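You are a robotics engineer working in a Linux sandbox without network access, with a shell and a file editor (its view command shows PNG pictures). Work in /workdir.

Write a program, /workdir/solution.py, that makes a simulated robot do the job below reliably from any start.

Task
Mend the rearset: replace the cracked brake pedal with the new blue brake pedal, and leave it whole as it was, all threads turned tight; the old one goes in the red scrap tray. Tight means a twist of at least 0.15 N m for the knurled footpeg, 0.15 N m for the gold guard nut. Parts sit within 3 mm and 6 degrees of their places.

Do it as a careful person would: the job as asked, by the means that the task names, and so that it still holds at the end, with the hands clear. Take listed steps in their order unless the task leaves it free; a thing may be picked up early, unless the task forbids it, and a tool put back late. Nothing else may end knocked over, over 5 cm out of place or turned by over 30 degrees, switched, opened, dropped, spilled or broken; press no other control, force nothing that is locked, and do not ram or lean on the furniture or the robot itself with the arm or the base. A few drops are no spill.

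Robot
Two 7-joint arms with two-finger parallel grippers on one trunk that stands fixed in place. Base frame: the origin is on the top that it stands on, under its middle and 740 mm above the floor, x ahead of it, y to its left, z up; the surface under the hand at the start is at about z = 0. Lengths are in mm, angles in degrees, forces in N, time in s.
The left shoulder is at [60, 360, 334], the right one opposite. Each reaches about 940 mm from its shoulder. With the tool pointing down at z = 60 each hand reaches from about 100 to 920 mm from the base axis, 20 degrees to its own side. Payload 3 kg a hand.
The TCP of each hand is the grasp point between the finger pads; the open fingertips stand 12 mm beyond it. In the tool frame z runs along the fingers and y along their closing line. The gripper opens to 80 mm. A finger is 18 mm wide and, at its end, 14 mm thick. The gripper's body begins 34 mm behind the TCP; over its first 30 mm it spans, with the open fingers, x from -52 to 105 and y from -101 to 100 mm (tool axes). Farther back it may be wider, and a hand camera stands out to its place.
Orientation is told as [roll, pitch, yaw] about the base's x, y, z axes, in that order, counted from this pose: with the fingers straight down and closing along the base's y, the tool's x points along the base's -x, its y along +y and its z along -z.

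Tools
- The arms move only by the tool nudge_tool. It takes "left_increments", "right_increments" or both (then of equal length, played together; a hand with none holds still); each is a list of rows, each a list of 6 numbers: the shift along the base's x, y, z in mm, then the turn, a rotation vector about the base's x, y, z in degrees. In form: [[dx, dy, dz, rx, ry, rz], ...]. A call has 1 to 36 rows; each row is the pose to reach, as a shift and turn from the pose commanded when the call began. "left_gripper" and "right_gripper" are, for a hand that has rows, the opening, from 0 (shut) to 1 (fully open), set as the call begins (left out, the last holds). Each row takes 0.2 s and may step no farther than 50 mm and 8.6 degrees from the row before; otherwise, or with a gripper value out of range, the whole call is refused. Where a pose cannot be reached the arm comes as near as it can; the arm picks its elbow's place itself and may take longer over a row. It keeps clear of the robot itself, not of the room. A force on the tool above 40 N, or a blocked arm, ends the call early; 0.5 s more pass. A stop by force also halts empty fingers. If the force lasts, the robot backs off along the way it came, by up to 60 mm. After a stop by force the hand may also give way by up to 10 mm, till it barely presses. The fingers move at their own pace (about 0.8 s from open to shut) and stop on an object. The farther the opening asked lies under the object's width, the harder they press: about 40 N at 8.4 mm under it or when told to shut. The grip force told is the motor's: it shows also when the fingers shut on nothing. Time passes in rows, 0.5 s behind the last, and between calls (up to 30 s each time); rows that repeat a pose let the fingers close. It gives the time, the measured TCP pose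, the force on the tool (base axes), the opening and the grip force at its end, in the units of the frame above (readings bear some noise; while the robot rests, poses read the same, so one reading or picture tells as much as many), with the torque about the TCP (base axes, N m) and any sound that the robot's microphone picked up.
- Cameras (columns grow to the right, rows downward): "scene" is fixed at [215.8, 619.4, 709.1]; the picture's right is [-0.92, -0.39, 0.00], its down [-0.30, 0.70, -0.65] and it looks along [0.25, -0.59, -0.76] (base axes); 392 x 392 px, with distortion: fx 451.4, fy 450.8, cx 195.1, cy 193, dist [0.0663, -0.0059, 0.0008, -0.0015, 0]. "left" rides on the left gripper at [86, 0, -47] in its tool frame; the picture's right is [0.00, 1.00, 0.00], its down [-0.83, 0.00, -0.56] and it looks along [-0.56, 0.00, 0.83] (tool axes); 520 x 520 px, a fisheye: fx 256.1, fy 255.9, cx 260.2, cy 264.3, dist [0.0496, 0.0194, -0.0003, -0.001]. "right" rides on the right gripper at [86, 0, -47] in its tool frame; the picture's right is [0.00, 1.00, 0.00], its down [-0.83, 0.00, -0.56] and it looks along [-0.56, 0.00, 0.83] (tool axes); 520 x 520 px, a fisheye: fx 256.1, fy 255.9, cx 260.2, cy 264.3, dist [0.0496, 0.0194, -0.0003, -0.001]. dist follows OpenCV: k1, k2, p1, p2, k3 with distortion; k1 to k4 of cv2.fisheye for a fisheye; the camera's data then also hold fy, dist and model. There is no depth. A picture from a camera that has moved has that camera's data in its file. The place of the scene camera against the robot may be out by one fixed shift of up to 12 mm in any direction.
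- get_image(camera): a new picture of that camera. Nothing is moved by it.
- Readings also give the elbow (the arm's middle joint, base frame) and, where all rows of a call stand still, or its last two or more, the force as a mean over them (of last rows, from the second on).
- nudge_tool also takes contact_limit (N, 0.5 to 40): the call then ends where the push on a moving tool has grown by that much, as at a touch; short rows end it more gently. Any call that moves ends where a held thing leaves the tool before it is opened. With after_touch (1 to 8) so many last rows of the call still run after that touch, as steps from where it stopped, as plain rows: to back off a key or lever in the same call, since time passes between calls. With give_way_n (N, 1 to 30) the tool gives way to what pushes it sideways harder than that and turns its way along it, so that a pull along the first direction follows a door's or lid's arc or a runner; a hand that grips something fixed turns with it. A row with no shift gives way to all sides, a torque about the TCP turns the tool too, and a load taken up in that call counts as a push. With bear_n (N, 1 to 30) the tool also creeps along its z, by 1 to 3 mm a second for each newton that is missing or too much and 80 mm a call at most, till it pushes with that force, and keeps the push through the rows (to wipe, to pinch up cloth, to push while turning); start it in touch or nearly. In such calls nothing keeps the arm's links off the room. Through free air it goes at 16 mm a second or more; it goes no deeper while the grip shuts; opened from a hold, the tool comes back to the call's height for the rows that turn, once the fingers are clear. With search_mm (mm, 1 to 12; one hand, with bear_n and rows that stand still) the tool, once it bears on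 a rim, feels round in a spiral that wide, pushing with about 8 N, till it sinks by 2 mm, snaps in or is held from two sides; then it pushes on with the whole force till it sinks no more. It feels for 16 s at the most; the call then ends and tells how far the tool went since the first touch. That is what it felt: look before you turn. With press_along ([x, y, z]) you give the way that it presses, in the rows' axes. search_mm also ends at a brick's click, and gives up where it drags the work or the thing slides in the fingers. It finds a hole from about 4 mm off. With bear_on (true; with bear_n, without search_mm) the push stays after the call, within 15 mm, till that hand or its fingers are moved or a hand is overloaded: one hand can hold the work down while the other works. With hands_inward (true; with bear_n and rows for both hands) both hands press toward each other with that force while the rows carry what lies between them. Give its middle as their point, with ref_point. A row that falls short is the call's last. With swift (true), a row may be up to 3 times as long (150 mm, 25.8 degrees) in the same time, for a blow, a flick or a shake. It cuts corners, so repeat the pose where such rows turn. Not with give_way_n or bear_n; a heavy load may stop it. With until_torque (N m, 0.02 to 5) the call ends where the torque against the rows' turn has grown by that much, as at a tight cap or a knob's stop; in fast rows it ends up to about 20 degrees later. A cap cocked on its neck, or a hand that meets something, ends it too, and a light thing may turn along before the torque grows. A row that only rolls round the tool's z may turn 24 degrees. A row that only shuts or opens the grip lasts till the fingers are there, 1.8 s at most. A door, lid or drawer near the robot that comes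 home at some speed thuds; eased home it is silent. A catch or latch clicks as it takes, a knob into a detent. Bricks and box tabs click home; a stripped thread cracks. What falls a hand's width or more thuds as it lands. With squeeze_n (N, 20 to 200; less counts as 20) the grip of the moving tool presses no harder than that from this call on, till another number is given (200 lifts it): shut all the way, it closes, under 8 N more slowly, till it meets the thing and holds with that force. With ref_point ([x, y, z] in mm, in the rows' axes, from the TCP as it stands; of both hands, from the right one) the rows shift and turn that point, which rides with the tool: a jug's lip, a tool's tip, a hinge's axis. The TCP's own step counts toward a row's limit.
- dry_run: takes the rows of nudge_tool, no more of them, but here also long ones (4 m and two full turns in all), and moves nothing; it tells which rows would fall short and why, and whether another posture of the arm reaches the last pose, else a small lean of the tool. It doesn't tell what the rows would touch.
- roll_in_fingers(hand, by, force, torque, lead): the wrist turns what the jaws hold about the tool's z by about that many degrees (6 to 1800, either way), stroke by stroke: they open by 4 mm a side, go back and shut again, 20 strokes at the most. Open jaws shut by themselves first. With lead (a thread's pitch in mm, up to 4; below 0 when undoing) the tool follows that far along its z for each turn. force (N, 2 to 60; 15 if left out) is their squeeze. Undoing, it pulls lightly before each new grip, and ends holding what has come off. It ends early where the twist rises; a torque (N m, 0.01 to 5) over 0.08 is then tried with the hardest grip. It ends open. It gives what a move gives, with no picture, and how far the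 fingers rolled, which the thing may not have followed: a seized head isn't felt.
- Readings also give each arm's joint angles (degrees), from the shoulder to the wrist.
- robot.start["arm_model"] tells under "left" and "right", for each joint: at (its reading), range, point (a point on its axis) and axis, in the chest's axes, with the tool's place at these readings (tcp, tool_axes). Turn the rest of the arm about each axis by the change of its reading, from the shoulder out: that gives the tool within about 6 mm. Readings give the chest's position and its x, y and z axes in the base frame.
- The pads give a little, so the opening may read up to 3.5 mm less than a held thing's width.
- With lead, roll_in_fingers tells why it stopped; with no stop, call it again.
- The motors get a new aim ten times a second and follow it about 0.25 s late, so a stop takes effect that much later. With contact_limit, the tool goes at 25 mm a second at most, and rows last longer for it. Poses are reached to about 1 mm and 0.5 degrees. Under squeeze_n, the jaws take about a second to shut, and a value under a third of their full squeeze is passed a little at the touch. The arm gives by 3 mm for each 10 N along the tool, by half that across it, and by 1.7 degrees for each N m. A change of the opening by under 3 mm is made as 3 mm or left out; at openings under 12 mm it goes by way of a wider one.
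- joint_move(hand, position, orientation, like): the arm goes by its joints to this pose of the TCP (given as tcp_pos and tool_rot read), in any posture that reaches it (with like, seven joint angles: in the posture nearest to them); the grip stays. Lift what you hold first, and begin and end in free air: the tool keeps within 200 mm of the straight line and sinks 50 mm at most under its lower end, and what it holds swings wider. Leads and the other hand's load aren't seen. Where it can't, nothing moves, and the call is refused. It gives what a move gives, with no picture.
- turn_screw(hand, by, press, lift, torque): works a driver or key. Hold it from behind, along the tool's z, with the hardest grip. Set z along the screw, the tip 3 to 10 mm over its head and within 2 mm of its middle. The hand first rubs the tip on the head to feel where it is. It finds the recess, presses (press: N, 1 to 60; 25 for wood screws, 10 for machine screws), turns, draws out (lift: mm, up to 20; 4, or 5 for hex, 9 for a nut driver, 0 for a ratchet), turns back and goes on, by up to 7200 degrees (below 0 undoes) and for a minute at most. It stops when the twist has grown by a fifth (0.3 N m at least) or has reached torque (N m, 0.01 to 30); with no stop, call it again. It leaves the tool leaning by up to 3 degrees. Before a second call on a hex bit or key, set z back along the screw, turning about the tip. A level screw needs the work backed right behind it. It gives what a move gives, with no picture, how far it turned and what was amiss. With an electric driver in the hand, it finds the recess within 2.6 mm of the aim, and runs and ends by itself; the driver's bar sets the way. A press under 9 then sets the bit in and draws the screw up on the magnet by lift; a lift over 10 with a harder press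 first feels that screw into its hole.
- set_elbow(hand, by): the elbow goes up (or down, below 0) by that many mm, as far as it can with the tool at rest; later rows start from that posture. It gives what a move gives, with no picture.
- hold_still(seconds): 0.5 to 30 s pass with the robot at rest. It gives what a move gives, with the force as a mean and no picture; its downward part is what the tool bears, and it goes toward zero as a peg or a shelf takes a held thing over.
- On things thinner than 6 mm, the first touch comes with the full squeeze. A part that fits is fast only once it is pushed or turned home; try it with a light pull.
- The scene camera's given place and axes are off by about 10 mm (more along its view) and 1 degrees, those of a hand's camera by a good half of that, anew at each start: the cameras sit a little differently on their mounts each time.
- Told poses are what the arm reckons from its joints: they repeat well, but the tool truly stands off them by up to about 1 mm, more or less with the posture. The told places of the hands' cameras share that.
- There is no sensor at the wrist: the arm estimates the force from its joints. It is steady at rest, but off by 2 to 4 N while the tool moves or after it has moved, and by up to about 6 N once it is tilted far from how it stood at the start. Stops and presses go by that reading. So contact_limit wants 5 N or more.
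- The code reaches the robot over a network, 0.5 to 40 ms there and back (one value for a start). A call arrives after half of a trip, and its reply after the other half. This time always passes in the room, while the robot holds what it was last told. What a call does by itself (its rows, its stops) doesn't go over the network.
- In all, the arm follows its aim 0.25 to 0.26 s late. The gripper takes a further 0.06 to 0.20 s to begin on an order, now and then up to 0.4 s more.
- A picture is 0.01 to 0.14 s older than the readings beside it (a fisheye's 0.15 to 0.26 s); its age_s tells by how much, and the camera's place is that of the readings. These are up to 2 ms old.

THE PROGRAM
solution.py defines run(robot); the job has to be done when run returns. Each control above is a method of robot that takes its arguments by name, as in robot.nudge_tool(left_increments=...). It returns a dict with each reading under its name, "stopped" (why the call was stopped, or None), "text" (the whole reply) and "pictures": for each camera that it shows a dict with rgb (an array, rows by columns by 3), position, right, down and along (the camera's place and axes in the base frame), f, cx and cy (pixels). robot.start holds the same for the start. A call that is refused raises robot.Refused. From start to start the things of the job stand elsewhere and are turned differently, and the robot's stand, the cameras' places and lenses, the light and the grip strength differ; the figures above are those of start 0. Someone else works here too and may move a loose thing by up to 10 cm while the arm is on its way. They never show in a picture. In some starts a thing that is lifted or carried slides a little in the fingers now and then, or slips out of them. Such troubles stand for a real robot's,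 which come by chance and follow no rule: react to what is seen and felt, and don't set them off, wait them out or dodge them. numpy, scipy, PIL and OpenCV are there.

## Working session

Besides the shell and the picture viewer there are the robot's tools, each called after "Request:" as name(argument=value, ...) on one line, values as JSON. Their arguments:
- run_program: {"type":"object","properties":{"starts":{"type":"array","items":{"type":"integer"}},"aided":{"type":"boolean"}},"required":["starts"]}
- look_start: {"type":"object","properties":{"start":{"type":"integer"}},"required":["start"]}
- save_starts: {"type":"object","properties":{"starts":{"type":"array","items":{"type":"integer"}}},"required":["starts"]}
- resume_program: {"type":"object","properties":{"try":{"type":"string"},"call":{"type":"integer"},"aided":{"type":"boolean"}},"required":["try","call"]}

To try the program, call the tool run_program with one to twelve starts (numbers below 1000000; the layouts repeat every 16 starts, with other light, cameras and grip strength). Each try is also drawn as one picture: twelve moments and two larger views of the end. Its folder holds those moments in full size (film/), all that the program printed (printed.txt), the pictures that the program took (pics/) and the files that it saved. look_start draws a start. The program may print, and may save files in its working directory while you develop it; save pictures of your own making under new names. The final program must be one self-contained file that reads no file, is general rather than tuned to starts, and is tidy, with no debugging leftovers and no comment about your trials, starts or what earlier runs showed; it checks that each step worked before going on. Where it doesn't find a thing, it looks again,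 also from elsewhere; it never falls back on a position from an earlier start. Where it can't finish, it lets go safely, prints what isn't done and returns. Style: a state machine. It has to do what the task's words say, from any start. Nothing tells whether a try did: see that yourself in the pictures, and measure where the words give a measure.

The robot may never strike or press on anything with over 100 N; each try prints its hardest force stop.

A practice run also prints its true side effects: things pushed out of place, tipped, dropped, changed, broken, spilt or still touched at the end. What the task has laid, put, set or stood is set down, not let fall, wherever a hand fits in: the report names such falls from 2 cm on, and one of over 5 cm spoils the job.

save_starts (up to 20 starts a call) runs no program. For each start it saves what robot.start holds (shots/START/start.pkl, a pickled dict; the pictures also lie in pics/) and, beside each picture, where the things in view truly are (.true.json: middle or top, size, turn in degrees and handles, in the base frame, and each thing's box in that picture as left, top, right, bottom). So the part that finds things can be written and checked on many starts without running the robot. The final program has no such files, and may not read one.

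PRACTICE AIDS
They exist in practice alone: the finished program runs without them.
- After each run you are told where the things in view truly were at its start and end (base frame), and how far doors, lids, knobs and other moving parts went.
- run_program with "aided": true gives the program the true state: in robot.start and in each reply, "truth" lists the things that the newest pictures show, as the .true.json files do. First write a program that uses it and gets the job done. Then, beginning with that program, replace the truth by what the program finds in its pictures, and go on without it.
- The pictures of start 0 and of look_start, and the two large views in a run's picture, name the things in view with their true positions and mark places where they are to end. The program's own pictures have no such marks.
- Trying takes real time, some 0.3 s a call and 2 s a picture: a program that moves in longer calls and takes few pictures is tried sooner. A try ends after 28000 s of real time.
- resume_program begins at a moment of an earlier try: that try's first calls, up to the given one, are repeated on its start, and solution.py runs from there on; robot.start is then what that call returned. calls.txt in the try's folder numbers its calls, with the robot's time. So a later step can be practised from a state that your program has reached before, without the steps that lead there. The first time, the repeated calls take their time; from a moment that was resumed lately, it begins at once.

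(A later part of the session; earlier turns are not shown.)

```bash
cd /workdir && cat src/c_vision.py && cat dev/motion.py && cat /tmp/t6.py
```

```text
# ---------------------------------------------------------------------------- seeing

def camera_pose(picture):
    left, _, right = np.linalg.svd(np.array([picture["right"], picture["down"], picture["along"]], float).T)
    return Pose(picture["position"], left @ right)


class View:
    """A fisheye picture, its colours taken relative to the green of the table."""

    def __init__(self, picture, mount):
        self.told = camera_pose(picture)
        self.camera = self.told * mount
        self.focal = np.array([picture["f"], picture["fy"]])
        self.centre = np.array([picture["cx"], picture["cy"]])
        self.lens = picture["dist"]
        image = cv2.GaussianBlur(np.asarray(picture["rgb"], np.float32), (0, 0), 0.7)
        r, g, b = image.transpose(2, 0, 1)
        green = (2 * g - r - b > 0.22 * g) & (g > 0.98 * np.maximum(r, b)) & (np.minimum(r, b) > 0.6 * g) & (g > 50)
        table = np.median(image[green], 0) if green.sum() > 2000 else [112, 135, 115]
        self.image = image / np.float32(table)
        r, g, b = self.image.transpose(2, 0, 1)
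        light = (r + g + b + 0.05) / 3
        u, v = (r - g) / (3 * light), (b - g) / (3 * light)
        self.classes = {
            "table": ramp(u + v, 0.07, 0.04) * ramp(np.abs(u - v), 0.09, 0.06) * ramp(light, 0.3, 0.4),
            "gold": ramp(v, 0.02, -0.18) * ramp(u, 0.0, 0.06),
            "blue": ramp(v - u, 0.14, 0.42),
            "navy": ramp(v, 0.02, 0.10) * ramp(u, 0.12, 0.07) * ramp(light, 0.95, 0.75),
            "grey": ramp(u + v, 0.02, 0.09) * ramp(np.abs(u - v), 0.12, 0.08) * ramp(light, 0.5, 0.7),
            "red": ramp(u, 0.10, 0.30) * ramp(v, -0.1, -0.05),
            "rust": ramp(u, 0.08, 0.18) * ramp(u, 0.52, 0.38) * ramp(v, -0.1, -0.05),
            "black": ramp(light, 0.75, 0.45) * ramp(np.abs(u - v), 0.2, 0.12),
            "steel": ramp(light, 0.4, 0.9),
        }

    def stretch(self, angle):
        return 1 + sum(k * angle ** (2 * i + 2) for i, k in enumerate(self.lens))

    def project(self, points, camera=None):
        camera = camera or self.camera
        q = (np.asarray(points, float) - camera.p) @ camera.R
        off = np.hypot(q[..., 0], q[..., 1]) + 1e-9
        angle = np.arctan2(off, q[..., 2])
        return q[..., :2] * (angle * self.stretch(angle) / off)[..., None] * self.focal + self.centre

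    def shows(self, pixels, rim=4):
        size = np.array(self.image.shape[1::-1]) - 1
        return (((pixels > rim) & (pixels < size - rim)).all(-1)
                & (np.linalg.norm(pixels - self.centre, axis=-1) < 1.14 * self.focal[0] - rim))

    @staticmethod
    def sample(image, pixels):
        pixels = pixels.astype(np.float32)
        return cv2.remap(image, pixels[..., 0], pixels[..., 1], cv2.INTER_LINEAR)

    def from_above(self, colour, xs, ys, z):
        """The class map on a level grid: rows along y, columns along x."""
        x, y = np.meshgrid(xs, ys)
        pixels = self.project(np.stack([x, y, np.full(x.shape, z)], -1))
        return self.sample(self.classes[colour], pixels) * self.shows(pixels)

    def edges(self, prisms, pose, reach, fine):
        """Looks for the outline within reach pixels of where pose puts it.

        Returns the model's points, the normals in the picture, the pixels found, and how many
        points were in view.
        """
        eye = pose.inverse()(self.camera.p)
        found, in_view = [(np.zeros((0, 3)), np.zeros((0, 2)), np.zeros((0, 2)))], 0
        for prism in prisms:
            points, tangents, outward = prism.silhouette(eye, fine)
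            if not len(points) or not (fine or prism.colour):
                continue
            pixels = self.project(pose(points))
            along = self.project(pose(points + 0.1 * tangents)) - pixels
            normals = np.c_[along[:, 1], -along[:, 0]] / (np.linalg.norm(along, axis=1)[:, None] + 1e-9)
            normals *= np.sign((normals * (self.project(pose(points + 0.1 * outward)) - pixels)).sum(1))[:, None]
            good = self.shows(pixels)
            in_view += good.sum()
            if prism.colour:
                offsets = np.arange(-reach - 3, reach + 3.1, 0.5)
                profile = self.sample(self.classes[prism.colour], pixels[:, None] + offsets[:, None] * normals[:, None])
                windows = np.lib.stride_tricks.sliding_window_view(profile, 13, axis=1)
                fall = windows[..., :6].mean(2) - windows[..., 7:].mean(2)
                best = (fall * (1 - 0.15 * np.abs(offsets[6:-6]) / reach)).argmax(1)
                pixels = pixels + offsets[6:-6][best, None] * normals
                good &= fall[np.arange(len(best)), best] > 0.4
            offsets = np.arange(-3, 3.1, 0.5)
            for _ in range(3):
                profile = self.sample(self.image, pixels[:, None] + offsets[:, None] * normals[:, None])
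                contrast = profile[:, 1:4].mean(1) - profile[:, -4:-1].mean(1)
                fall = np.einsum("ijk,ik->ij", profile[:, :-1] - profile[:, 1:], contrast)
                weights = np.maximum(fall, 0) ** 2 * np.hanning(14)[1:-1]
                pixels = pixels + (weights @ (offsets[:-1] + 0.25) / (weights.sum(1) + 1e-12))[:, None] * normals
            good &= self.shows(pixels) & (np.linalg.norm(contrast, axis=1) > 0.15)
            found.append((points[good], normals[good], pixels[good]))
        return (*(np.concatenate(column) for column in zip(*found)), in_view)

    def misfit(self, edges, pose, camera=None):
        points, normals, pixels, _ = edges
        return ((pixels - self.project(pose(points), camera)) * normals).sum(1)


LEVEL = (0, 1, 5)


def fit(views, prisms, pose, free=LEVEL, reaches=(12, 7, 4, 2, 2, 2)):
    """Fits the free ones of x, y, z and the three turns. Returns the pose and the share of outline that agrees."""
    def step(values):
        full = np.zeros(6)
        full[list(free)] = values
        return pose.moved(full)

    def misfits(values):
        trial = step(values)
        return np.concatenate([view.misfit(found, trial) for view, found in zip(views, edges)] + [0.1 * values])

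    for reach in reaches:
        edges = [view.edges(prisms, pose, reach, fine=reach <= 2) for view in views]
        result = least_squares(misfits, np.zeros(len(free)), loss="cauchy", f_scale=max(0.4, reach / 5))
        pose = step(result.x)
    agreeing = (np.abs(result.fun[:-len(free)]) < 1.0).sum()
    return pose, agreeing / max(20, sum(found[3] for found in edges))


def match(view, prisms, centre, radius, yaws, z=0.0, allowed=None, cell=2.5):
    """Slides the prisms' top faces over the picture, as seen from above. Returns the best pose and its score."""
    groups = {}
    for prism in prisms:
        if prism.colour:
            groups.setdefault(prism.colour, []).append(prism)
    half = int(max(np.linalg.norm(prism.ring, axis=1).max() for prism in prisms) / cell) + 5
    count = int(radius / cell)
    offsets = np.arange(-count - half, count + half + 1) * cell
    maps = {colour: view.from_above(colour, centre[0] + offsets, centre[1] + offsets, z + group[0].z1)
            for colour, group in groups.items()}
    x, y = np.meshgrid(centre[0] + offsets[half:-half], centre[1] + offsets[half:-half])
    barred = np.zeros(x.shape, bool) if allowed is None else ~allowed(np.stack([x, y], -1))
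    best_pose, best_score = None, -np.inf
    for yaw in yaws:
        score = 0
        for colour, group in groups.items():
            inside = np.zeros((2 * half + 1,) * 2, np.uint8)
            for prism in group:
                ring = Pose.at(yaw=yaw)(prism.level(0))[:, :2] / cell + half
                cv2.fillPoly(inside, [np.round(ring).astype(np.int32)], 1)
            around = cv2.dilate(inside, np.ones((7, 7), np.uint8)) - inside
            template = (inside / inside.sum() - around / around.sum()).astype(np.float32)
            score = score + cv2.matchTemplate(maps[colour], template, cv2.TM_CCORR) / len(groups)
        score[barred] = -1
        i = np.unravel_index(score.argmax(), score.shape)
        if score[i] > best_score:
            best_pose, best_score = Pose.at(x[i], y[i], z, yaw=yaw), score[i]
    return best_pose, best_score


def calibrate(views, mount, jig):
    """Fits the camera's true place on its hand and the jig's pose to pictures of the whole rearset."""
    def unpack(values):
        return mount * Pose.at(*values[:6]), jig.moved(np.r_[values[6:8], 0, 0, 0, values[8]])

    def misfits(values):
        trial_mount, trial_jig = unpack(values)
        return np.concatenate([view.misfit(found, trial_jig, view.told * trial_mount)
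                               for view, found in zip(views, edges)] + [0.1 * values])

    for reach in (25, 16, 10, 6, 3, 2, 2):
        prisms = [PLATE] + FITTED_NUTS + (PLATE_BOLTS + BRACKET_BOLTS if reach < 8 else [])
        edges = [view.edges(prisms, jig, reach, fine=False) for view in views]
        result = least_squares(misfits, np.zeros(9), loss="cauchy", f_scale=max(0.4, reach / 5))
        mount, jig = unpack(result.x)
        for view in views:
            view.camera = view.told * mount
    return mount, jig, (np.abs(result.fun) < 1.0).sum() / max(1, sum(found[3] for found in edges))


import math, pickle, time
import numpy as np
from scipy.spatial.transform import Rotation
np.set_printoptions(suppress=True, linewidth=200)
TOOL_DOWN = np.diag([-1.0, 1.0, -1.0])
def attitude(yaw, pitch=0.0):
    return Rotation.from_euler("xyz", [0, pitch, yaw], degrees=True)
def wrap(a): return (a + 180.0) % 360.0 - 180.0
def turn(yaw):
    return attitude(yaw).as_matrix()
class Arm:
    def __init__(s, robot, name):
        s.robot, s.name = robot, name
        s.side = 1 if name == "left" else -1
        s.shoulder = np.array([60.0, 360.0 * s.side])
        s.read(robot.start); s.resync()
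    def polar(s, p):
        d = np.asarray(p[:2], float) - s.shoulder
        return math.hypot(*d), math.degrees(math.atan2(d[1], d[0]))
    def read(s, r):
        s.r = r
        s.pos = np.array(r[s.name + "_tcp_pos"], float)
        e = r[s.name + "_tool_rot"]; s.e = e
        s.rot = Rotation.from_euler("xyz", e, degrees=True)
        s.j = r[s.name + "_joint angles"]
        g = s.polar(s.pos)[1] + s.side * s.j[6]
        s.yaw = g + wrap(e[2] - g)
        s.opening = r[s.name + "_opening"]
        s.force = np.array(r[s.name + "_force"], float)
        return r
    def resync(s):
        s.aim, s.aim_rot, s.aim_yaw, s.aim_pitch = s.pos.copy(), s.rot, s.yaw, s.e[1]
    def follow(s, poses, opening=None, **kw):
        rows = [[*map(float, np.asarray(p) - s.aim), *map(float, (attitude(y, t) * s.aim_rot.inv()).as_rotvec(degrees=True))] for p, y, t in poses]
        kw[s.name + "_increments"] = rows
        if opening is not None: kw[s.name + "_gripper"] = opening / 80
        r = s.read(s.robot.nudge_tool(**kw))
        if r["stopped"] or "bear_n" in kw or any("out of reach" in k for k in r): s.resync()
        else:
            p, y, t = poses[-1]
            s.aim, s.aim_rot, s.aim_yaw, s.aim_pitch = np.array(p, float), attitude(y, t), y, t
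        return r
    def yaw_for(s, p, yaw):
        mid = s.polar(p)[1] - 45 * s.side
        return mid + wrap(yaw - mid)
    def margin(s, p, yaw):
        return 164 - abs(wrap(yaw - (s.polar(p)[1] - 45 * s.side)))
    def go(s, p, yaw=None, pitch=0.0, opening=None, step=40, **kw):
        p = np.asarray(p, float)
        yaw = s.aim_yaw if yaw is None else s.yaw_for(p, yaw)
        a = np.r_[s.polar(s.aim), s.aim[2], s.aim_yaw, s.aim_pitch]; b = np.r_[s.polar(p), p[2], yaw, pitch]
        d = b - a
        n = max(1, math.ceil(math.hypot(d[0], math.radians(d[1]) * max(a[0], b[0]), d[2]) / step), math.ceil(math.hypot(d[3], d[4]) / 8))
        poses = []
        for k in range(1, n + 1):
            r, az, z, y, t = a + d * k / n
            poses.append((np.r_[s.shoulder + r * np.array([math.cos(math.radians(az)), math.sin(math.radians(az))]), z], y, t))
        while poses:
            part, poses = poses[:21], poses[21:]
            r = s.follow(part + ([] if poses else part[-1:]), opening, **kw)
            if r["stopped"]: break
        if np.linalg.norm(s.pos - p) > 3 and "contact_limit" not in kw: s.show("MISS %s" % p)
        return r
    def show(s, tag=""):
        r = s.r; h = s.name
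        print(tag, r["time_s"], s.pos, np.round([s.e[0], s.e[1], s.yaw], 1), "F", r[h + "_force"], "T", r[h + "_torque"], "op", s.opening, r[h + "_gripper_force"], "j", np.round(s.j).astype(int), (r["stopped"] or "")[:60])
        skip = ("stopped", "text", "time_s", "truth", "pictures", "chest", "left_", "right_", "arm_model")
        ex = {k: v for k, v in r.items() if not k.startswith(skip) and "joints allow" not in k}
        if ex: print("     ", ex)
    def snap(s, name):
        r = s.robot.get_image(camera=s.name)
        pickle.dump({"pic": r["pictures"][s.name], "pos": s.pos, "rot": s.rot.as_matrix(), "truth": r.get("truth"), "open": s.opening, "j": s.j, "arm": s.name}, open(name + ".pkl", "wb"))
        s.truth = r.get("truth")
        return r
    def rest(s):
        s.go(np.r_[s.aim[:2], 430]); s.go([429, 618 * s.side, 430], 35 * s.side)
import pickle,time
exec(''.join(open('/workdir/src/%s.py'%n).read() for n in ('a_geometry','b_things','c_vision')))
np.set_printoptions(suppress=True,linewidth=200)
def load(f,m=Pose.at()):
    d=pickle.load(open(f,'rb')); v=View(d['pic'],m); v.d=d; return v
for st in (1,4,7,9,10,15):
    sv=[load(f'runs/011_start{st}/Ls{k}.pkl') for k in range(3)]
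    T={t['name']:t for t in sv[0].d['truth'] if 'centre' in t}; t0=time.time()
    jig,sc=match(sv[0],[PLATE]+FITTED_NUTS,(260,0),260,range(0,360,5),cell=4)
    print(st,'jig',jig.p,jig.yaw,sc,T['knurled footpeg']['centre'],T['knurled footpeg']['yaw'],round(time.time()-t0,1))
    m,j,q=calibrate(sv,Pose.at(),jig); print('  survey',m.p.round(2),m.angles.round(2),j.p.round(2),round(j.yaw,2),round(q,2))
    vs=sv+[load(f'runs/011_start{st}/Lc{k}.pkl',m) for k in (0,1,2,3,5)]
    m,j,q=calibrate(vs,m,j); print('  all   ',m.p.round(2),m.angles.round(2),j.p.round(2),round(j.yaw,2),round(q,2),round(time.time()-t0,1))
    for name,sh in (('blue brake pedal',pedal_shape('blue')),('red scrap tray',[TRAY_RIM])):
        p,sc=match(sv[0],sh,(280,0),380,range(0,360,6),cell=3); p2,q=fit(sv,sh,p)
        print('  ',name,p.p,round(p.yaw),round(sc,2),p2([38.5,-4,0] if name[0]=='b' else [0,0,0]).round(1),round(p2.yaw,1),round(q,2),T[name]['centre'],T[name]['yaw'],round(time.time()-t0,1))
```

```bash
cd /workdir && cat dev/see.py dev/pm.py && cat solution.py && ls shots | head -30 && cat runs/011_start1/printed.txt | head -40
```

```text
import math, pickle
import cv2, numpy as np
from scipy.spatial.transform import Rotation
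from scipy.optimize import least_squares
np.set_printoptions(suppress=True, linewidth=200)
MODE = 1
def ramp(x, low, high): return np.clip((x - low) / (high - low), 0, 1)
class Pose:
    def __init__(s, p, R=None): s.p = np.array(p, float); s.R = np.eye(3) if R is None else R
    @staticmethod
    def flat(x, y, z, yaw): return Pose([x, y, z], Rotation.from_euler("z", yaw, degrees=True).as_matrix())
    def __call__(s, P): return np.asarray(P, float) @ s.R.T + s.p
    def __mul__(s, o): return Pose(s(o.p), s.R @ o.R)
    def inv(s): return Pose(-s.p @ s.R, s.R.T)
    @property
    def yaw(s): return math.degrees(math.atan2(s.R[1, 0], s.R[0, 0]))
    def moved(s, d): return Pose(s.p + d[:3], Rotation.from_rotvec(d[3:6], degrees=True).as_matrix() @ s.R)
    def __repr__(s): return "(%s %s)" % (s.p.round(2), Rotation.from_matrix(s.R).as_euler("xyz", degrees=True).round(2))
def twist(d): return Pose(d[:3], Rotation.from_rotvec(d[3:6], degrees=True).as_matrix())
class View:
    def __init__(s, pic, mount=np.zeros(6)):
        s.rgb = pic["rgb"]
        u, _, vt = np.linalg.svd(np.array([pic["right"], pic["down"], pic["along"]], float).T)
        s.told = Pose(pic["position"], u @ vt)
        s.cam = s.told * twist(mount)
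        s.f = np.array([pic["f"], pic["fy"]]); s.c = np.array([pic["cx"], pic["cy"]]); s.k = np.array(pic["dist"])
        x = cv2.GaussianBlur(s.rgb.astype(np.float32), (0, 0), 0.7)
        r, g, b = x.transpose(2, 0, 1)
        green = (g - (r + b) / 2 > 0.11 * g) & (g > 0.98 * np.maximum(r, b)) & (g > 50) & (r > 0.6 * g) & (b > 0.6 * g)
        table = np.median(x[green], 0) if green.sum() > 2000 else np.array([112, 135, 115.])
        s.lin = (x / table).astype(np.float32)
        r, g, b = (x / table).astype(np.float32).transpose(2, 0, 1)
        total = r + g + b + 0.05
        u, v, light = (r - g) / total, (b - g) / total, total / 3
        s.u, s.v, s.light = u, v, light
        s.maps = {
            "gold": ramp(-v, -0.02, 0.18) * ramp(u, 0.0, 0.06),
            "blue": ramp(v - u, 0.14, 0.42),
            "navy": ramp(v, 0.02, 0.10) * ramp(u, 0.12, 0.07) * ramp(light, 0.95, 0.75),
            "grey": ramp(u + v, 0.02, 0.09) * ramp(np.abs(u - v), 0.12, 0.08),
            "red": ramp(u, 0.08, 0.26) * ramp(v, -0.1, -0.05),
            "black": ramp(light, 0.7, 0.35),
            "steel": ramp(light, 0.4, 0.9),
        }
    def damp(s, t):
        t2, k = t * t, s.k
        return 1 + t2 * (k[0] + t2 * (k[1] + t2 * (k[2] + t2 * k[3])))
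    def project(s, P, cam=None):
        cam = cam or s.cam
        q = (np.asarray(P, float) - cam.p) @ cam.R
        r = np.hypot(q[..., 0], q[..., 1]) + 1e-9
        t = np.arctan2(r, q[..., 2])
        return q[..., :2] * (t * s.damp(t) / r)[..., None] * s.f + s.c
    def on_plane(s, uv, z):
        m = (np.asarray(uv, float) - s.c) / s.f
        td = np.hypot(m[..., 0], m[..., 1]) + 1e-9; t = td
        for _ in range(8): t = td / s.damp(t)
        d = np.concatenate([m * (np.sin(t) / td)[..., None], np.cos(t)[..., None]], -1) @ s.cam.R.T
        return s.cam.p + d * ((z - s.cam.p[2]) / np.minimum(d[..., 2], -1e-3))[..., None]
    def inside(s, uv, rim=4):
        h, w = s.rgb.shape[:2]
        return (uv[..., 0] > rim) & (uv[..., 0] < w - 1 - rim) & (uv[..., 1] > rim) & (uv[..., 1] < h - 1 - rim) & (np.linalg.norm(uv - s.c, axis=-1) < 1.14 * s.f[0] - rim)
    def sample(s, img, uv):
        uv = uv.astype(np.float32)
        return cv2.remap(img, uv[..., 0], uv[..., 1], cv2.INTER_LINEAR)
class Prism:
    """Outline: corners (x, y, radius) anticlockwise; the outline runs round the circles."""
    def __init__(s, corners, z0, z1, colour, step=1.5, mirror=False):
        s.mirror = mirror; s.corners = corners
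        c = np.array(corners, float); pts = []
        d = np.roll(c, -1, 0) - c
        if len(c) == 1: out = np.array([2 * math.pi]); into = np.array([0.0])
        else:
            out = np.arctan2(d[:, 1], d[:, 0]) - np.arccos(-d[:, 2] / np.hypot(d[:, 0], d[:, 1])); into = np.roll(out, 1)
            out = into + (out - into) % (2 * math.pi) - 2 * math.pi * (c[:, 2] < 0)
        for (x, y, r), a, b in zip(c, into, out):
            t = np.linspace(a, b, 24 if len(c) > 1 else 96); pts.append(np.c_[x + r * np.cos(t), y + r * np.sin(t)])
        pts = np.vstack(pts + [pts[0][:1]])
        run = np.r_[0, np.cumsum(np.linalg.norm(np.diff(pts, axis=0), axis=1))]
        t = np.linspace(0, run[-1], max(16, int(run[-1] / step)), endpoint=False)
        s.ring = np.c_[np.interp(t, run, pts[:, 0]), np.interp(t, run, pts[:, 1])]
        along = np.roll(s.ring, -1, 0) - np.roll(s.ring, 1, 0); along /= np.linalg.norm(along, axis=1)[:, None]
        s.along = np.c_[along, np.zeros(len(t))]; s.out = np.c_[along[:, 1], -along[:, 0], np.zeros(len(t))]
        s.z0, s.z1, s.colour, s.step = z0, z1, colour, step
    def level(s, z): return np.c_[s.ring, np.full(len(s.ring), z)]
    def silhouette(s, eye):
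        front = ((eye[:2] - s.ring) * s.out[:, :2]).sum(1) > 0
        top, bottom = front != (eye[2] > s.z1), front != (eye[2] < s.z0)
        P = [s.level(s.z1)[top], s.level(s.z0)[bottom]]; T = [s.along[top], s.along[bottom]]
        O = [s.out[top] + [0, 0, 1.0], s.out[bottom] - [0, 0, 1.0]]
        zs = np.arange(s.z0 + s.step, s.z1 - s.step / 2, s.step)
        for i in np.flatnonzero(front != np.roll(front, 1)):
            P.append(np.c_[np.tile(s.ring[i], (len(zs), 1)), zs]); T.append(np.tile([0, 0, 1.0], (len(zs), 1))); O.append(np.tile(s.out[i], (len(zs), 1)))
        P, T, O = np.vstack(P), np.vstack(T), np.vstack(O)
        N = np.cross(T, P - eye)
        return P, T, N * (np.sign((N * O).sum(1)) / np.linalg.norm(N, axis=1))[:, None]
def disc(x, y, r, z0, z1, colour, step=1.5, mirror=False): return Prism([(x, y, r)], z0, z1, colour, step, mirror)
def find_edges(view, prisms, pose, reach, crisp=False):
    """Returns part points, image normals, and the edge pixels found."""
    eye = pose.inv()(view.cam.p); found = []
    for k, prism in enumerate(prisms):
        P, T, N = prism.silhouette(eye)
        if crisp and prism.mirror:
            top = P * [1, 1, 0] + [0, 0, prism.z1 if eye[2] > prism.z0 else prism.z0]
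            keep = np.linalg.norm(np.cross(top - P, P - eye), axis=1) < 1e9
            keep = (np.abs(((top - P) * N).sum(1)) < 0.3) & (np.abs(T[:, 2]) < 0.5)
            P, T, N = top[keep], T[keep], N[keep]
        if not len(P): continue
        uv = view.project(pose(P)); t = view.project(pose(P + 0.1 * T)) - uv
        n = np.c_[t[:, 1], -t[:, 0]] / (np.linalg.norm(t, axis=1)[:, None] + 1e-9)
        n *= np.sign((n * (view.project(pose(P + 0.1 * N)) - uv)).sum(1))[:, None]
        d, ok = np.zeros(len(P)), np.ones(len(P), bool)
        if prism.colour:
            ds = np.arange(-reach - 3, reach + 3.01, 0.5)
            prof = view.sample(view.maps[prism.colour], uv[:, None] + ds[None, :, None] * n[:, None])
            win = np.lib.stride_tricks.sliding_window_view(prof, 13, axis=1)
            step = win[..., :6].mean(2) - win[..., 7:].mean(2)
            best = (step * (1 - 0.15 * np.abs(ds[6:-6]) / reach)).argmax(1)
            d, ok = ds[6:-6][best], step[np.arange(len(P)), best] > 0.4
        elif not crisp: continue
        fine = np.arange(-3, 3.01, 0.5)
        for _ in range(3):
            c = view.sample(view.lin, uv[:, None] + (d[:, None] + fine)[..., None] * n[:, None])
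            contrast = c[:, 1:4].mean(1) - c[:, -4:-1].mean(1)
            drop = np.maximum(np.einsum("ijk,ik->ij", c[:, :-1] - c[:, 1:], contrast), 0) ** 2 * np.hanning(14)[1:-1]
            d = d + drop @ (fine[:-1] + 0.25) / (drop.sum(1) + 1e-12)
        hit = uv + d[:, None] * n
        ok &= view.inside(hit) & (np.linalg.norm(contrast, axis=1) > 0.15)
        found.append((P[ok], n[ok], hit[ok], np.full(ok.sum(), k)))
    return [np.concatenate(a) for a in zip(*found)]
def fit(views, prisms, pose, free=(0, 1, 5), reaches=(12, 7, 4, 2, 2, 2)):
    free = list(free)
    for reach in reaches:
        E = [find_edges(v, prisms, pose, reach, reach <= 2) for v in views]
        def res(x):
            d = np.zeros(6); d[free] = x; p = pose.moved(d)
            return np.concatenate([((hit - v.project(p(P))) * n).sum(1) for v, (P, n, hit, k) in zip(views, E)] + [0.05 * x])
        r = least_squares(res, np.zeros(len(free)), loss="cauchy", f_scale=max(0.4, reach / 5))
        d = np.zeros(6); d[free] = r.x; pose = pose.moved(d)
    return pose, r.fun, E
def load(f, mount=np.zeros(6)):
    d = pickle.load(open(f, "rb")); v = View(d["pic"], mount); v.d = d; v.name = f; return v
def draw(view, prisms, pose, scale=3, box=None, edges=None):
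    im = cv2.resize(view.rgb, None, fx=scale, fy=scale, interpolation=cv2.INTER_CUBIC); allp = []
    for pr in prisms:
        uv = view.project(pose(pr.silhouette(pose.inv()(view.cam.p))[0])); allp.append(uv)
        for p in (uv + 0.5) * scale - 0.5: cv2.circle(im, tuple(np.round(p).astype(int).tolist()), 0, (255, 0, 255), -1)
    if edges is not None:
        for p in (edges + 0.5) * scale - 0.5: cv2.circle(im, tuple(np.round(p).astype(int).tolist()), 0, (0, 255, 255), -1)
    if box:
        a = np.vstack(allp); c = np.clip((a.min(0) + a.max(0)) / 2, box / 2, 520 - box / 2); x, y = ((c - box / 2) * scale).astype(int)
        im = im[y:y + int(box * scale), x:x + int(box * scale)]
    return im[::-1, ::-1]
def sheet(ims, cols, f="/tmp/m.png"):
    h = max(i.shape[0] for i in ims); w = max(i.shape[1] for i in ims)
    out = np.zeros((h * ((len(ims) + cols - 1) // cols), w * cols, 3), np.uint8)
    for k, i in enumerate(ims): out[k // cols * h:k // cols * h + i.shape[0], k % cols * w:k % cols * w + i.shape[1]] = i
    cv2.imwrite(f, out[..., ::-1])

STUDS = ((-74, 46), (-24, 52))
PLATE = [Prism([(108.2, -56.1, 2), (108.2, 100.1, 2), (-108.2, 100.1, 2), (-108.2, -56.1, 2)], 2.1, 5.9, "navy", 4)]
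BOLTS = [disc(x, y, 4.4, 10.9, 11.1, "steel") for x in (-99.3, 99.3) for y in (-47.15, 91.15)] + [disc(6.1, 66.1, 5.6, 34.4, 34.6, "steel"), disc(50.25, 75.1, 5.6, 34.4, 34.6, "steel")]
JNUTS = [disc(x, y, 11, 63.5, 72.9, "gold", 2) for x, y in STUDS]
def calib(views, pose, mount=np.zeros(6), reaches=(25, 16, 10, 6, 3, 2, 2), model=None):
    x = np.r_[mount, pose.p[:2], pose.yaw]
    for reach in reaches:
        pose = Pose.flat(x[6], x[7], 0, x[8])
        for v in views: v.cam = v.told * twist(x[:6])
        E = [find_edges(v, model or PLATE + JNUTS + (BOLTS if reach < 8 else []), pose, reach) for v in views]
        def res(x):
            pose = Pose.flat(x[6], x[7], 0, x[8]); t = twist(x[:6])
            return np.concatenate([((hit - v.project(pose(P), v.told * t)) * n).sum(1) for v, (P, n, hit, k) in zip(views, E)])
        r = least_squares(res, x, loss="cauchy", f_scale=max(0.4, reach / 5)); x = r.x
    for v in views: v.cam = v.told * twist(x[:6])
    return x, r
def ortho(v, pose, z, x0, x1, y0, y1, res=5, grid=10):
    xs = np.arange(x0, x1, 1 / res); ys = np.arange(y1, y0, -1 / res); X, Y = np.meshgrid(xs, ys)
    uv = v.project(pose(np.stack([X, Y, np.full_like(X, z)], -1))).astype(np.float32)
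    im = cv2.remap(v.rgb, uv[..., 0], uv[..., 1], cv2.INTER_CUBIC); ov = im.copy()
    if not grid: return im
    for x in range(int(math.ceil(x0 / grid) * grid), x1, grid):
        u = int((x - x0) * res); cv2.line(ov, (u, 0), (u, im.shape[0]), (255, 255, 0) if x else (255, 0, 255), 1)
        if x % (2 * grid) == 0: cv2.putText(im, str(x), (u + 1, 12), 0, 0.4, (255, 255, 255), 1)
    for y in range(int(math.ceil(y0 / grid) * grid), y1, grid):
        u = int((y1 - y) * res); cv2.line(ov, (0, u), (im.shape[1], u), (255, 255, 0) if y else (255, 0, 255), 1)
        if y % (2 * grid) == 0: cv2.putText(im, str(y), (1, u - 1), 0, 0.4, (255, 255, 255), 1)
    return cv2.addWeighted(im, 0.8, ov, 0.2, 0)
import sys,pickle
from PIL import Image
# usage: pm.py out cols scale pkl...
out,cols,scale=sys.argv[1],int(sys.argv[2]),float(sys.argv[3])
ims=[Image.fromarray(pickle.load(open(f,'rb'))['pic']['rgb']).rotate(180) for f in sys.argv[4:]]
ims=[i.resize((int(i.width*scale),int(i.height*scale)),Image.LANCZOS) for i in ims]
w=max(i.width for i in ims);h=max(i.height for i in ims)
im=Image.new('RGB',(w*cols,h*((len(ims)+cols-1)//cols)))
for k,i in enumerate(ims): im.paste(i,(w*(k%cols),h*(k//cols)))
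im.save(out)
import math, pickle, time
import numpy as np
from scipy.spatial.transform import Rotation
np.set_printoptions(suppress=True, linewidth=200)
TOOL_DOWN = np.diag([-1.0, 1.0, -1.0])
def attitude(yaw, pitch=0.0):
    return Rotation.from_euler("xyz", [0, pitch, yaw], degrees=True)
def wrap(a): return (a + 180.0) % 360.0 - 180.0
def turn(yaw):
    return attitude(yaw).as_matrix()
class Arm:
    def __init__(s, robot, name):
        s.robot, s.name = robot, name
        s.side = 1 if name == "left" else -1
        s.shoulder = np.array([60.0, 360.0 * s.side])
        s.read(robot.start); s.resync()
    def polar(s, p):
        d = np.asarray(p[:2], float) - s.shoulder
        return math.hypot(*d), math.degrees(math.atan2(d[1], d[0]))
    def read(s, r):
        s.r = r
        s.pos = np.array(r[s.name + "_tcp_pos"], float)
        e = r[s.name + "_tool_rot"]; s.e = e
        s.rot = Rotation.from_euler("xyz", e, degrees=True)
        s.j = r[s.name + "_joint angles"]
        g = s.polar(s.pos)[1] + s.side * s.j[6]
        s.yaw = g + wrap(e[2] - g)
        s.opening = r[s.name + "_opening"]
        s.force = np.array(r[s.name + "_force"], float)
        return r
    def resync(s):
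        s.aim, s.aim_rot, s.aim_yaw, s.aim_pitch = s.pos.copy(), s.rot, s.yaw, s.e[1]
    def follow(s, poses, opening=None, **kw):
        rows = [[*map(float, np.asarray(p) - s.aim), *map(float, (attitude(y, t) * s.aim_rot.inv()).as_rotvec(degrees=True))] for p, y, t in poses]
        kw[s.name + "_increments"] = rows
        if opening is not None: kw[s.name + "_gripper"] = opening / 80
        r = s.read(s.robot.nudge_tool(**kw))
        if r["stopped"] or "bear_n" in kw or any("out of reach" in k for k in r): s.resync()
        else:
            p, y, t = poses[-1]
            s.aim, s.aim_rot, s.aim_yaw, s.aim_pitch = np.array(p, float), attitude(y, t), y, t
        return r
    def yaw_for(s, p, yaw):
        mid = s.polar(p)[1] - 45 * s.side
        return mid + wrap(yaw - mid)
    def margin(s, p, yaw):
        return 164 - abs(wrap(yaw - (s.polar(p)[1] - 45 * s.side)))
    def go(s, p, yaw=None, pitch=0.0, opening=None, step=40, **kw):
        p = np.asarray(p, float)
        yaw = s.aim_yaw if yaw is None else s.yaw_for(p, yaw)
        a = np.r_[s.polar(s.aim), s.aim[2], s.aim_yaw, s.aim_pitch]; b = np.r_[s.polar(p), p[2], yaw, pitch]
        d = b - a
        n = max(1, math.ceil(math.hypot(d[0], math.radians(d[1]) * max(a[0], b[0]), d[2]) / step), math.ceil(math.hypot(d[3], d[4]) / 8))
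        poses = []
        for k in range(1, n + 1):
            r, az, z, y, t = a + d * k / n
            poses.append((np.r_[s.shoulder + r * np.array([math.cos(math.radians(az)), math.sin(math.radians(az))]), z], y, t))
        while poses:
            part, poses = poses[:21], poses[21:]
            r = s.follow(part + ([] if poses else part[-1:]), opening, **kw)
            if r["stopped"]: break
        if np.linalg.norm(s.pos - p) > 3 and "contact_limit" not in kw: s.show("MISS %s" % p)
        return r
    def show(s, tag=""):
        r = s.r; h = s.name
        print(tag, r["time_s"], s.pos, np.round([s.e[0], s.e[1], s.yaw], 1), "F", r[h + "_force"], "T", r[h + "_torque"], "op", s.opening, r[h + "_gripper_force"], "j", np.round(s.j).astype(int), (r["stopped"] or "")[:60])
        skip = ("stopped", "text", "time_s", "truth", "pictures", "chest", "left_", "right_", "arm_model")
        ex = {k: v for k, v in r.items() if not k.startswith(skip) and "joints allow" not in k}
        if ex: print("     ", ex)
    def snap(s, name):
        r = s.robot.get_image(camera=s.name)
        pickle.dump({"pic": r["pictures"][s.name], "pos": s.pos, "rot": s.rot.as_matrix(), "truth": r.get("truth"), "open": s.opening, "j": s.j, "arm": s.name}, open(name + ".pkl", "wb"))
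        s.truth = r.get("truth")
        return r
    def rest(s):
        s.go(np.r_[s.aim[:2], 430]); s.go([429, 618 * s.side, 430], 35 * s.side)
def run(robot):
    t0=time.time()
    L=Arm(robot,'left'); R=Arm(robot,'right')
    R.rest(); R.show('rest')
    L.go(np.r_[L.aim[:2],400]); L.go([300,0,400],0); L.go([300,0,330],0); L.snap('Ls0'); L.show()
    peg=[t for t in L.truth if 'footpeg' in t['name']][0]
    o=np.r_[peg['centre'][:2],0]; jy=peg['yaw']; Rj=turn(jy)
    L.go([310,-260,300],-45); L.snap('Ls1'); L.show()
    L.go([330,50,280],0); L.go([330,50,280],-180); L.snap('Ls2'); L.show()
    for A in (L,R):
        if A is R:
            L.rest(); R.go([300,0,430],0); R.go([300,0,330],0); R.snap('Rs0'); R.show()
        c=o+Rj@[-15,22,0]
        yaws=sorted(A.yaw_for(c,jy+d) for d in (0,90,180,270))
        if A is R: yaws=yaws
        for k,y in enumerate(yaws):
            mid=A.polar(c)[1]-45*A.side; y=float(np.clip(y,mid-140,mid+140))
            p=c+turn(y)@[20,0,0]; p[2]=160
            r,az=A.polar(p)
            if r<330: p[:2]=A.shoulder+(p[:2]-A.shoulder)*330/r
            A.go(np.r_[p[:2],max(160,A.aim[2])],y); A.go(p,y); A.snap(A.name[0].upper()+'c%d'%k); A.show('c%d'%k)
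        y=yaws[1]+45
        for k,(dx,z,t) in enumerate([(40,165,30),(-10,230,0)]):
            p=c+turn(y)@[dx,0,0]; p[2]=z; r,az=A.polar(p)
            if r<350: p[:2]=A.shoulder+(p[:2]-A.shoulder)*350/r
            A.go(p,y,t); A.snap(A.name[0].upper()+'c%d'%(k+4)); A.show('c%d'%(k+4))
    print('real',time.time()-t0,t0)
0
1
10
11
12
13
14
15
2
3
4
5
6
7
8
9
rest 4.8 [ 428.6 -618.3  429.9] [  0.2  -0.2 -34.9] F [-0.6, 2.6, 0.2] T [-0.15, -0.1, 0.11] op 80.0 0.0 j [-11 -22 -20 125  -8  75   6] 
 10.2 [299.5  -0.2 330. ] [ 0.  0. -0.] F [-0.9, -0.3, 0.7] T [0.04, -0.12, -0.08] op 80.0 0.0 j [ 19 -24  35 140  15  62  44] 
 12.4 [ 310.1 -259.5  299.3] [  0.2   0.1 -45. ] F [-0.4, 0.3, 1.2] T [-0.11, -0.12, 0.02] op 80.0 0.0 j [ 33  29  42  92 -21  68  35] 
 20.8 [330.   49.3 279.6] [   0.     0.  -180.1] F [-0.3, -0.1, 0.4] T [-0.04, -0.1, -0.07] op 80.0 0.1 j [  43  -20    6  148    2   52 -133] 
c0 24.4 [242.4  68.  160.2] [  -0.1    0.  -243.3] F [0.0, -1.0, 1.6] T [0.18, -0.04, -0.06] op 80.0 0.0 j [  58  -16    0  166    0   30 -185] 
c1 27.6 [231.6  53.8 159.8] [  -0.2    0.1 -188. ] F [-0.9, -1.1, 1.3] T [0.09, -0.13, -0.02] op 80.0 0.1 j [  51  -14   11  165    5   30 -131] 
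c2 31.6 [249.1  31.  159.6] [ -0.1   0.  -98. ] F [0.2, -0.3, 1.2] T [0.0, -0.1, -0.04] op 80.0 0.2 j [ 38 -10  24 160   8  30 -44] 
c3 35.7 [271.8  48.3 160. ] [-0.2 -0.1 -7.9] F [-1.1, 0.2, 1.1] T [0.03, -0.23, -0.07] op 80.0 0.0 j [ 25 -12  33 160  13  30  39] 
c4 40.1 [219.4  26.  164.4] [   0.    30.1 -143. ] F [-2.0, 1.0, -0.2] T [0.05, -0.17, -0.13] op 80.0 0.1 j [ 38  -7  37 154 -32  48 -44] 
c5 41.6 [259.5  56.7 230. ] [   0.2   -0.2 -143.1] F [-1.0, -1.7, 0.3] T [0.18, -0.17, -0.05] op 80.0 0.1 j [ 46 -24  11 160   7  44 -91] 
 55.7 [300.4  -0.4 329.6] [0.  0.  0.1] F [-0.8, -0.4, 1.0] T [0.06, 0.01, 0.07] op 80.0 0.0 j [ 26 -22  29 140  12  61  46] 
c0 58.5 [271.8  47.5 159.9] [ 0.   0.  -7.7] F [-0.4, 0.2, 1.2] T [-0.04, -0.03, 0.14] op 80.0 0.1 j [ 22   3  40 145  -4  33  73] 
c1 62.6 [254.7  70.6 160.2] [-0.1  0.1 81.9] F [0.7, -0.3, -1.3] T [0.05, 0.06, 0.02] op 80.0 0.1 j [ 19   6  46 142  -8  34 -10] 
c2 66.7 [232.2  53.8 159.7] [  0.1   0.  171.9] F [0.6, 1.0, -2.2] T [-0.06, 0.06, -0.01] op 80.0 0.0 j [  14    1   53  147   -2   32 -103] 
c3 70.5 [245.1  32.  160.1] [  0.1   0.  250. ] F [-0.2, 1.7, -0.1] T [-0.17, 0.15, -0.13] op 80.0 0.1 j [  15   -2   50  150    3   31 -187] 
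c4 74.4 [227.7  82.5 165.3] [ -0.1  30.1 126.9] F [-0.4, 1.5, -0.2] T [-0.16, -0.02, 0.12] op 80.0 0.0 j [ 25  21  54 126 -41  71 -22] 
c5 76.0 [257.7  42.5 230.5] [  0.1   0.  127.2] F [-1.0, 1.6, -0.9] T [-0.14, -0.05, 0.01] op 80.0 0.1 j [ 11 -14  54 144  16  45 -75] 
real 87.93288779258728 1798982563.057982
```

View /workdir/start0/pics/000_scene.png

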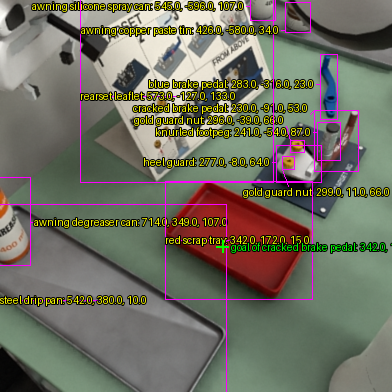

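```bash
cd /workdir && python3 dev/pm.py /tmp/m.png 3 1 runs/011_start{1,4,7,9,10,15}/Ls0.pkl && ls shots/0 shots/0/pics && cat shots/0/pics/000_scene.true.json | head -c 3500
```

```text
shots/0:
pics
start.pkl

shots/0/pics:
000_left.json
000_left.png
000_left.true.json
000_right.json
000_right.png
000_right.true.json
000_scene.json
000_scene.png
000_scene.true.json
{"time_s": 0.0, "things": [{"name": "blue brake pedal", "centre": [283.0, -316.0, 23.0], "size": [186.0, 38.0, 46.0], "yaw": -67.0, "tilt": 0, "foot_top_z": [0.0, 46.0], "box": [320, 54, 337, 119]}, {"name": "heel guard", "centre": [277.0, -8.0, 64.0], "size": [82.0, 79.0, 19.0], "yaw": -100.0, "tilt": 0, "foot_top_z": [54.0, 73.0], "box": [276, 145, 321, 182]}, {"name": "knurled footpeg", "centre": [241.0, -54.0, 87.0], "size": [27.0, 27.0, 80.0], "yaw": -100.0, "tilt": 0, "foot_top_z": [47.0, 127.0], "box": [317, 122, 340, 160]}, {"name": "gold guard nut", "centre": [299.0, 11.0, 66.0], "size": [22.0, 22.0, 15.0], "yaw": -100.0, "tilt": 0, "foot_top_z": [59.0, 74.0], "box": [282, 156, 294, 169]}, {"name": "gold guard nut", "centre": [296.0, -39.0, 66.0], "size": [22.0, 22.0, 15.0], "yaw": -100.0, "tilt": 0, "foot_top_z": [59.0, 74.0], "box": [290, 140, 304, 152]}, {"name": "cracked brake pedal", "centre": [230.0, -91.0, 53.0], "size": [186.0, 38.0, 46.0], "yaw": -100.0, "tilt": 1, "foot_top_z": [27.0, 78.0], "box": [314, 110, 358, 171]}, {"name": "red scrap tray", "top": [342.0, 172.0, 4.0], "size": [130.0, 210.0], "yaw": -100.0}, {"name": "awning degreaser can", "centre": [714.0, 349.0, 107.0], "size": [66.0, 66.0, 205.0], "yaw": -100.0, "tilt": 0, "foot_top_z": [4.0, 209.0], "box": [-6, 177, 30, 265]}, {"name": "awning silicone spray can", "centre": [545.0, -596.0, 107.0], "size": [66.0, 66.0, 205.0],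 "yaw": -100.0, "tilt": 0, "foot_top_z": [4.0, 209.0], "box": [250, -8, 275, 20]}, {"name": "steel drip pan", "centre": [542.0, 380.0, 10.0], "size": [150.0, 480.0, 20.0], "yaw": -100.0, "tilt": 0, "foot_top_z": [0.0, 20.0], "box": [-9, 204, 226, 396]}, {"name": "rearset leaflet", "centre": [573.0, -127.0, 133.0], "size": [420.0, 193.0, 265.0], "yaw": -107.0, "tilt": 0, "foot_top_z": [0.0, 265.0], "box": [80, -8, 273, 182]}, {"name": "awning copper paste tin", "centre": [426.0, -580.0, 34.0], "size": [82.0, 82.0, 60.0], "yaw": -100.0, "tilt": 0, "foot_top_z": [4.0, 64.0], "box": [285, 2, 310, 32]}, {"name": "red scrap tray", "centre": [342.0, 172.0, 15.0], "size": [150.0, 230.0, 30.0], "yaw": -100.0, "tilt": 0, "foot_top_z": [0.0, 30.0], "box": [165, 181, 312, 299]}]}
```

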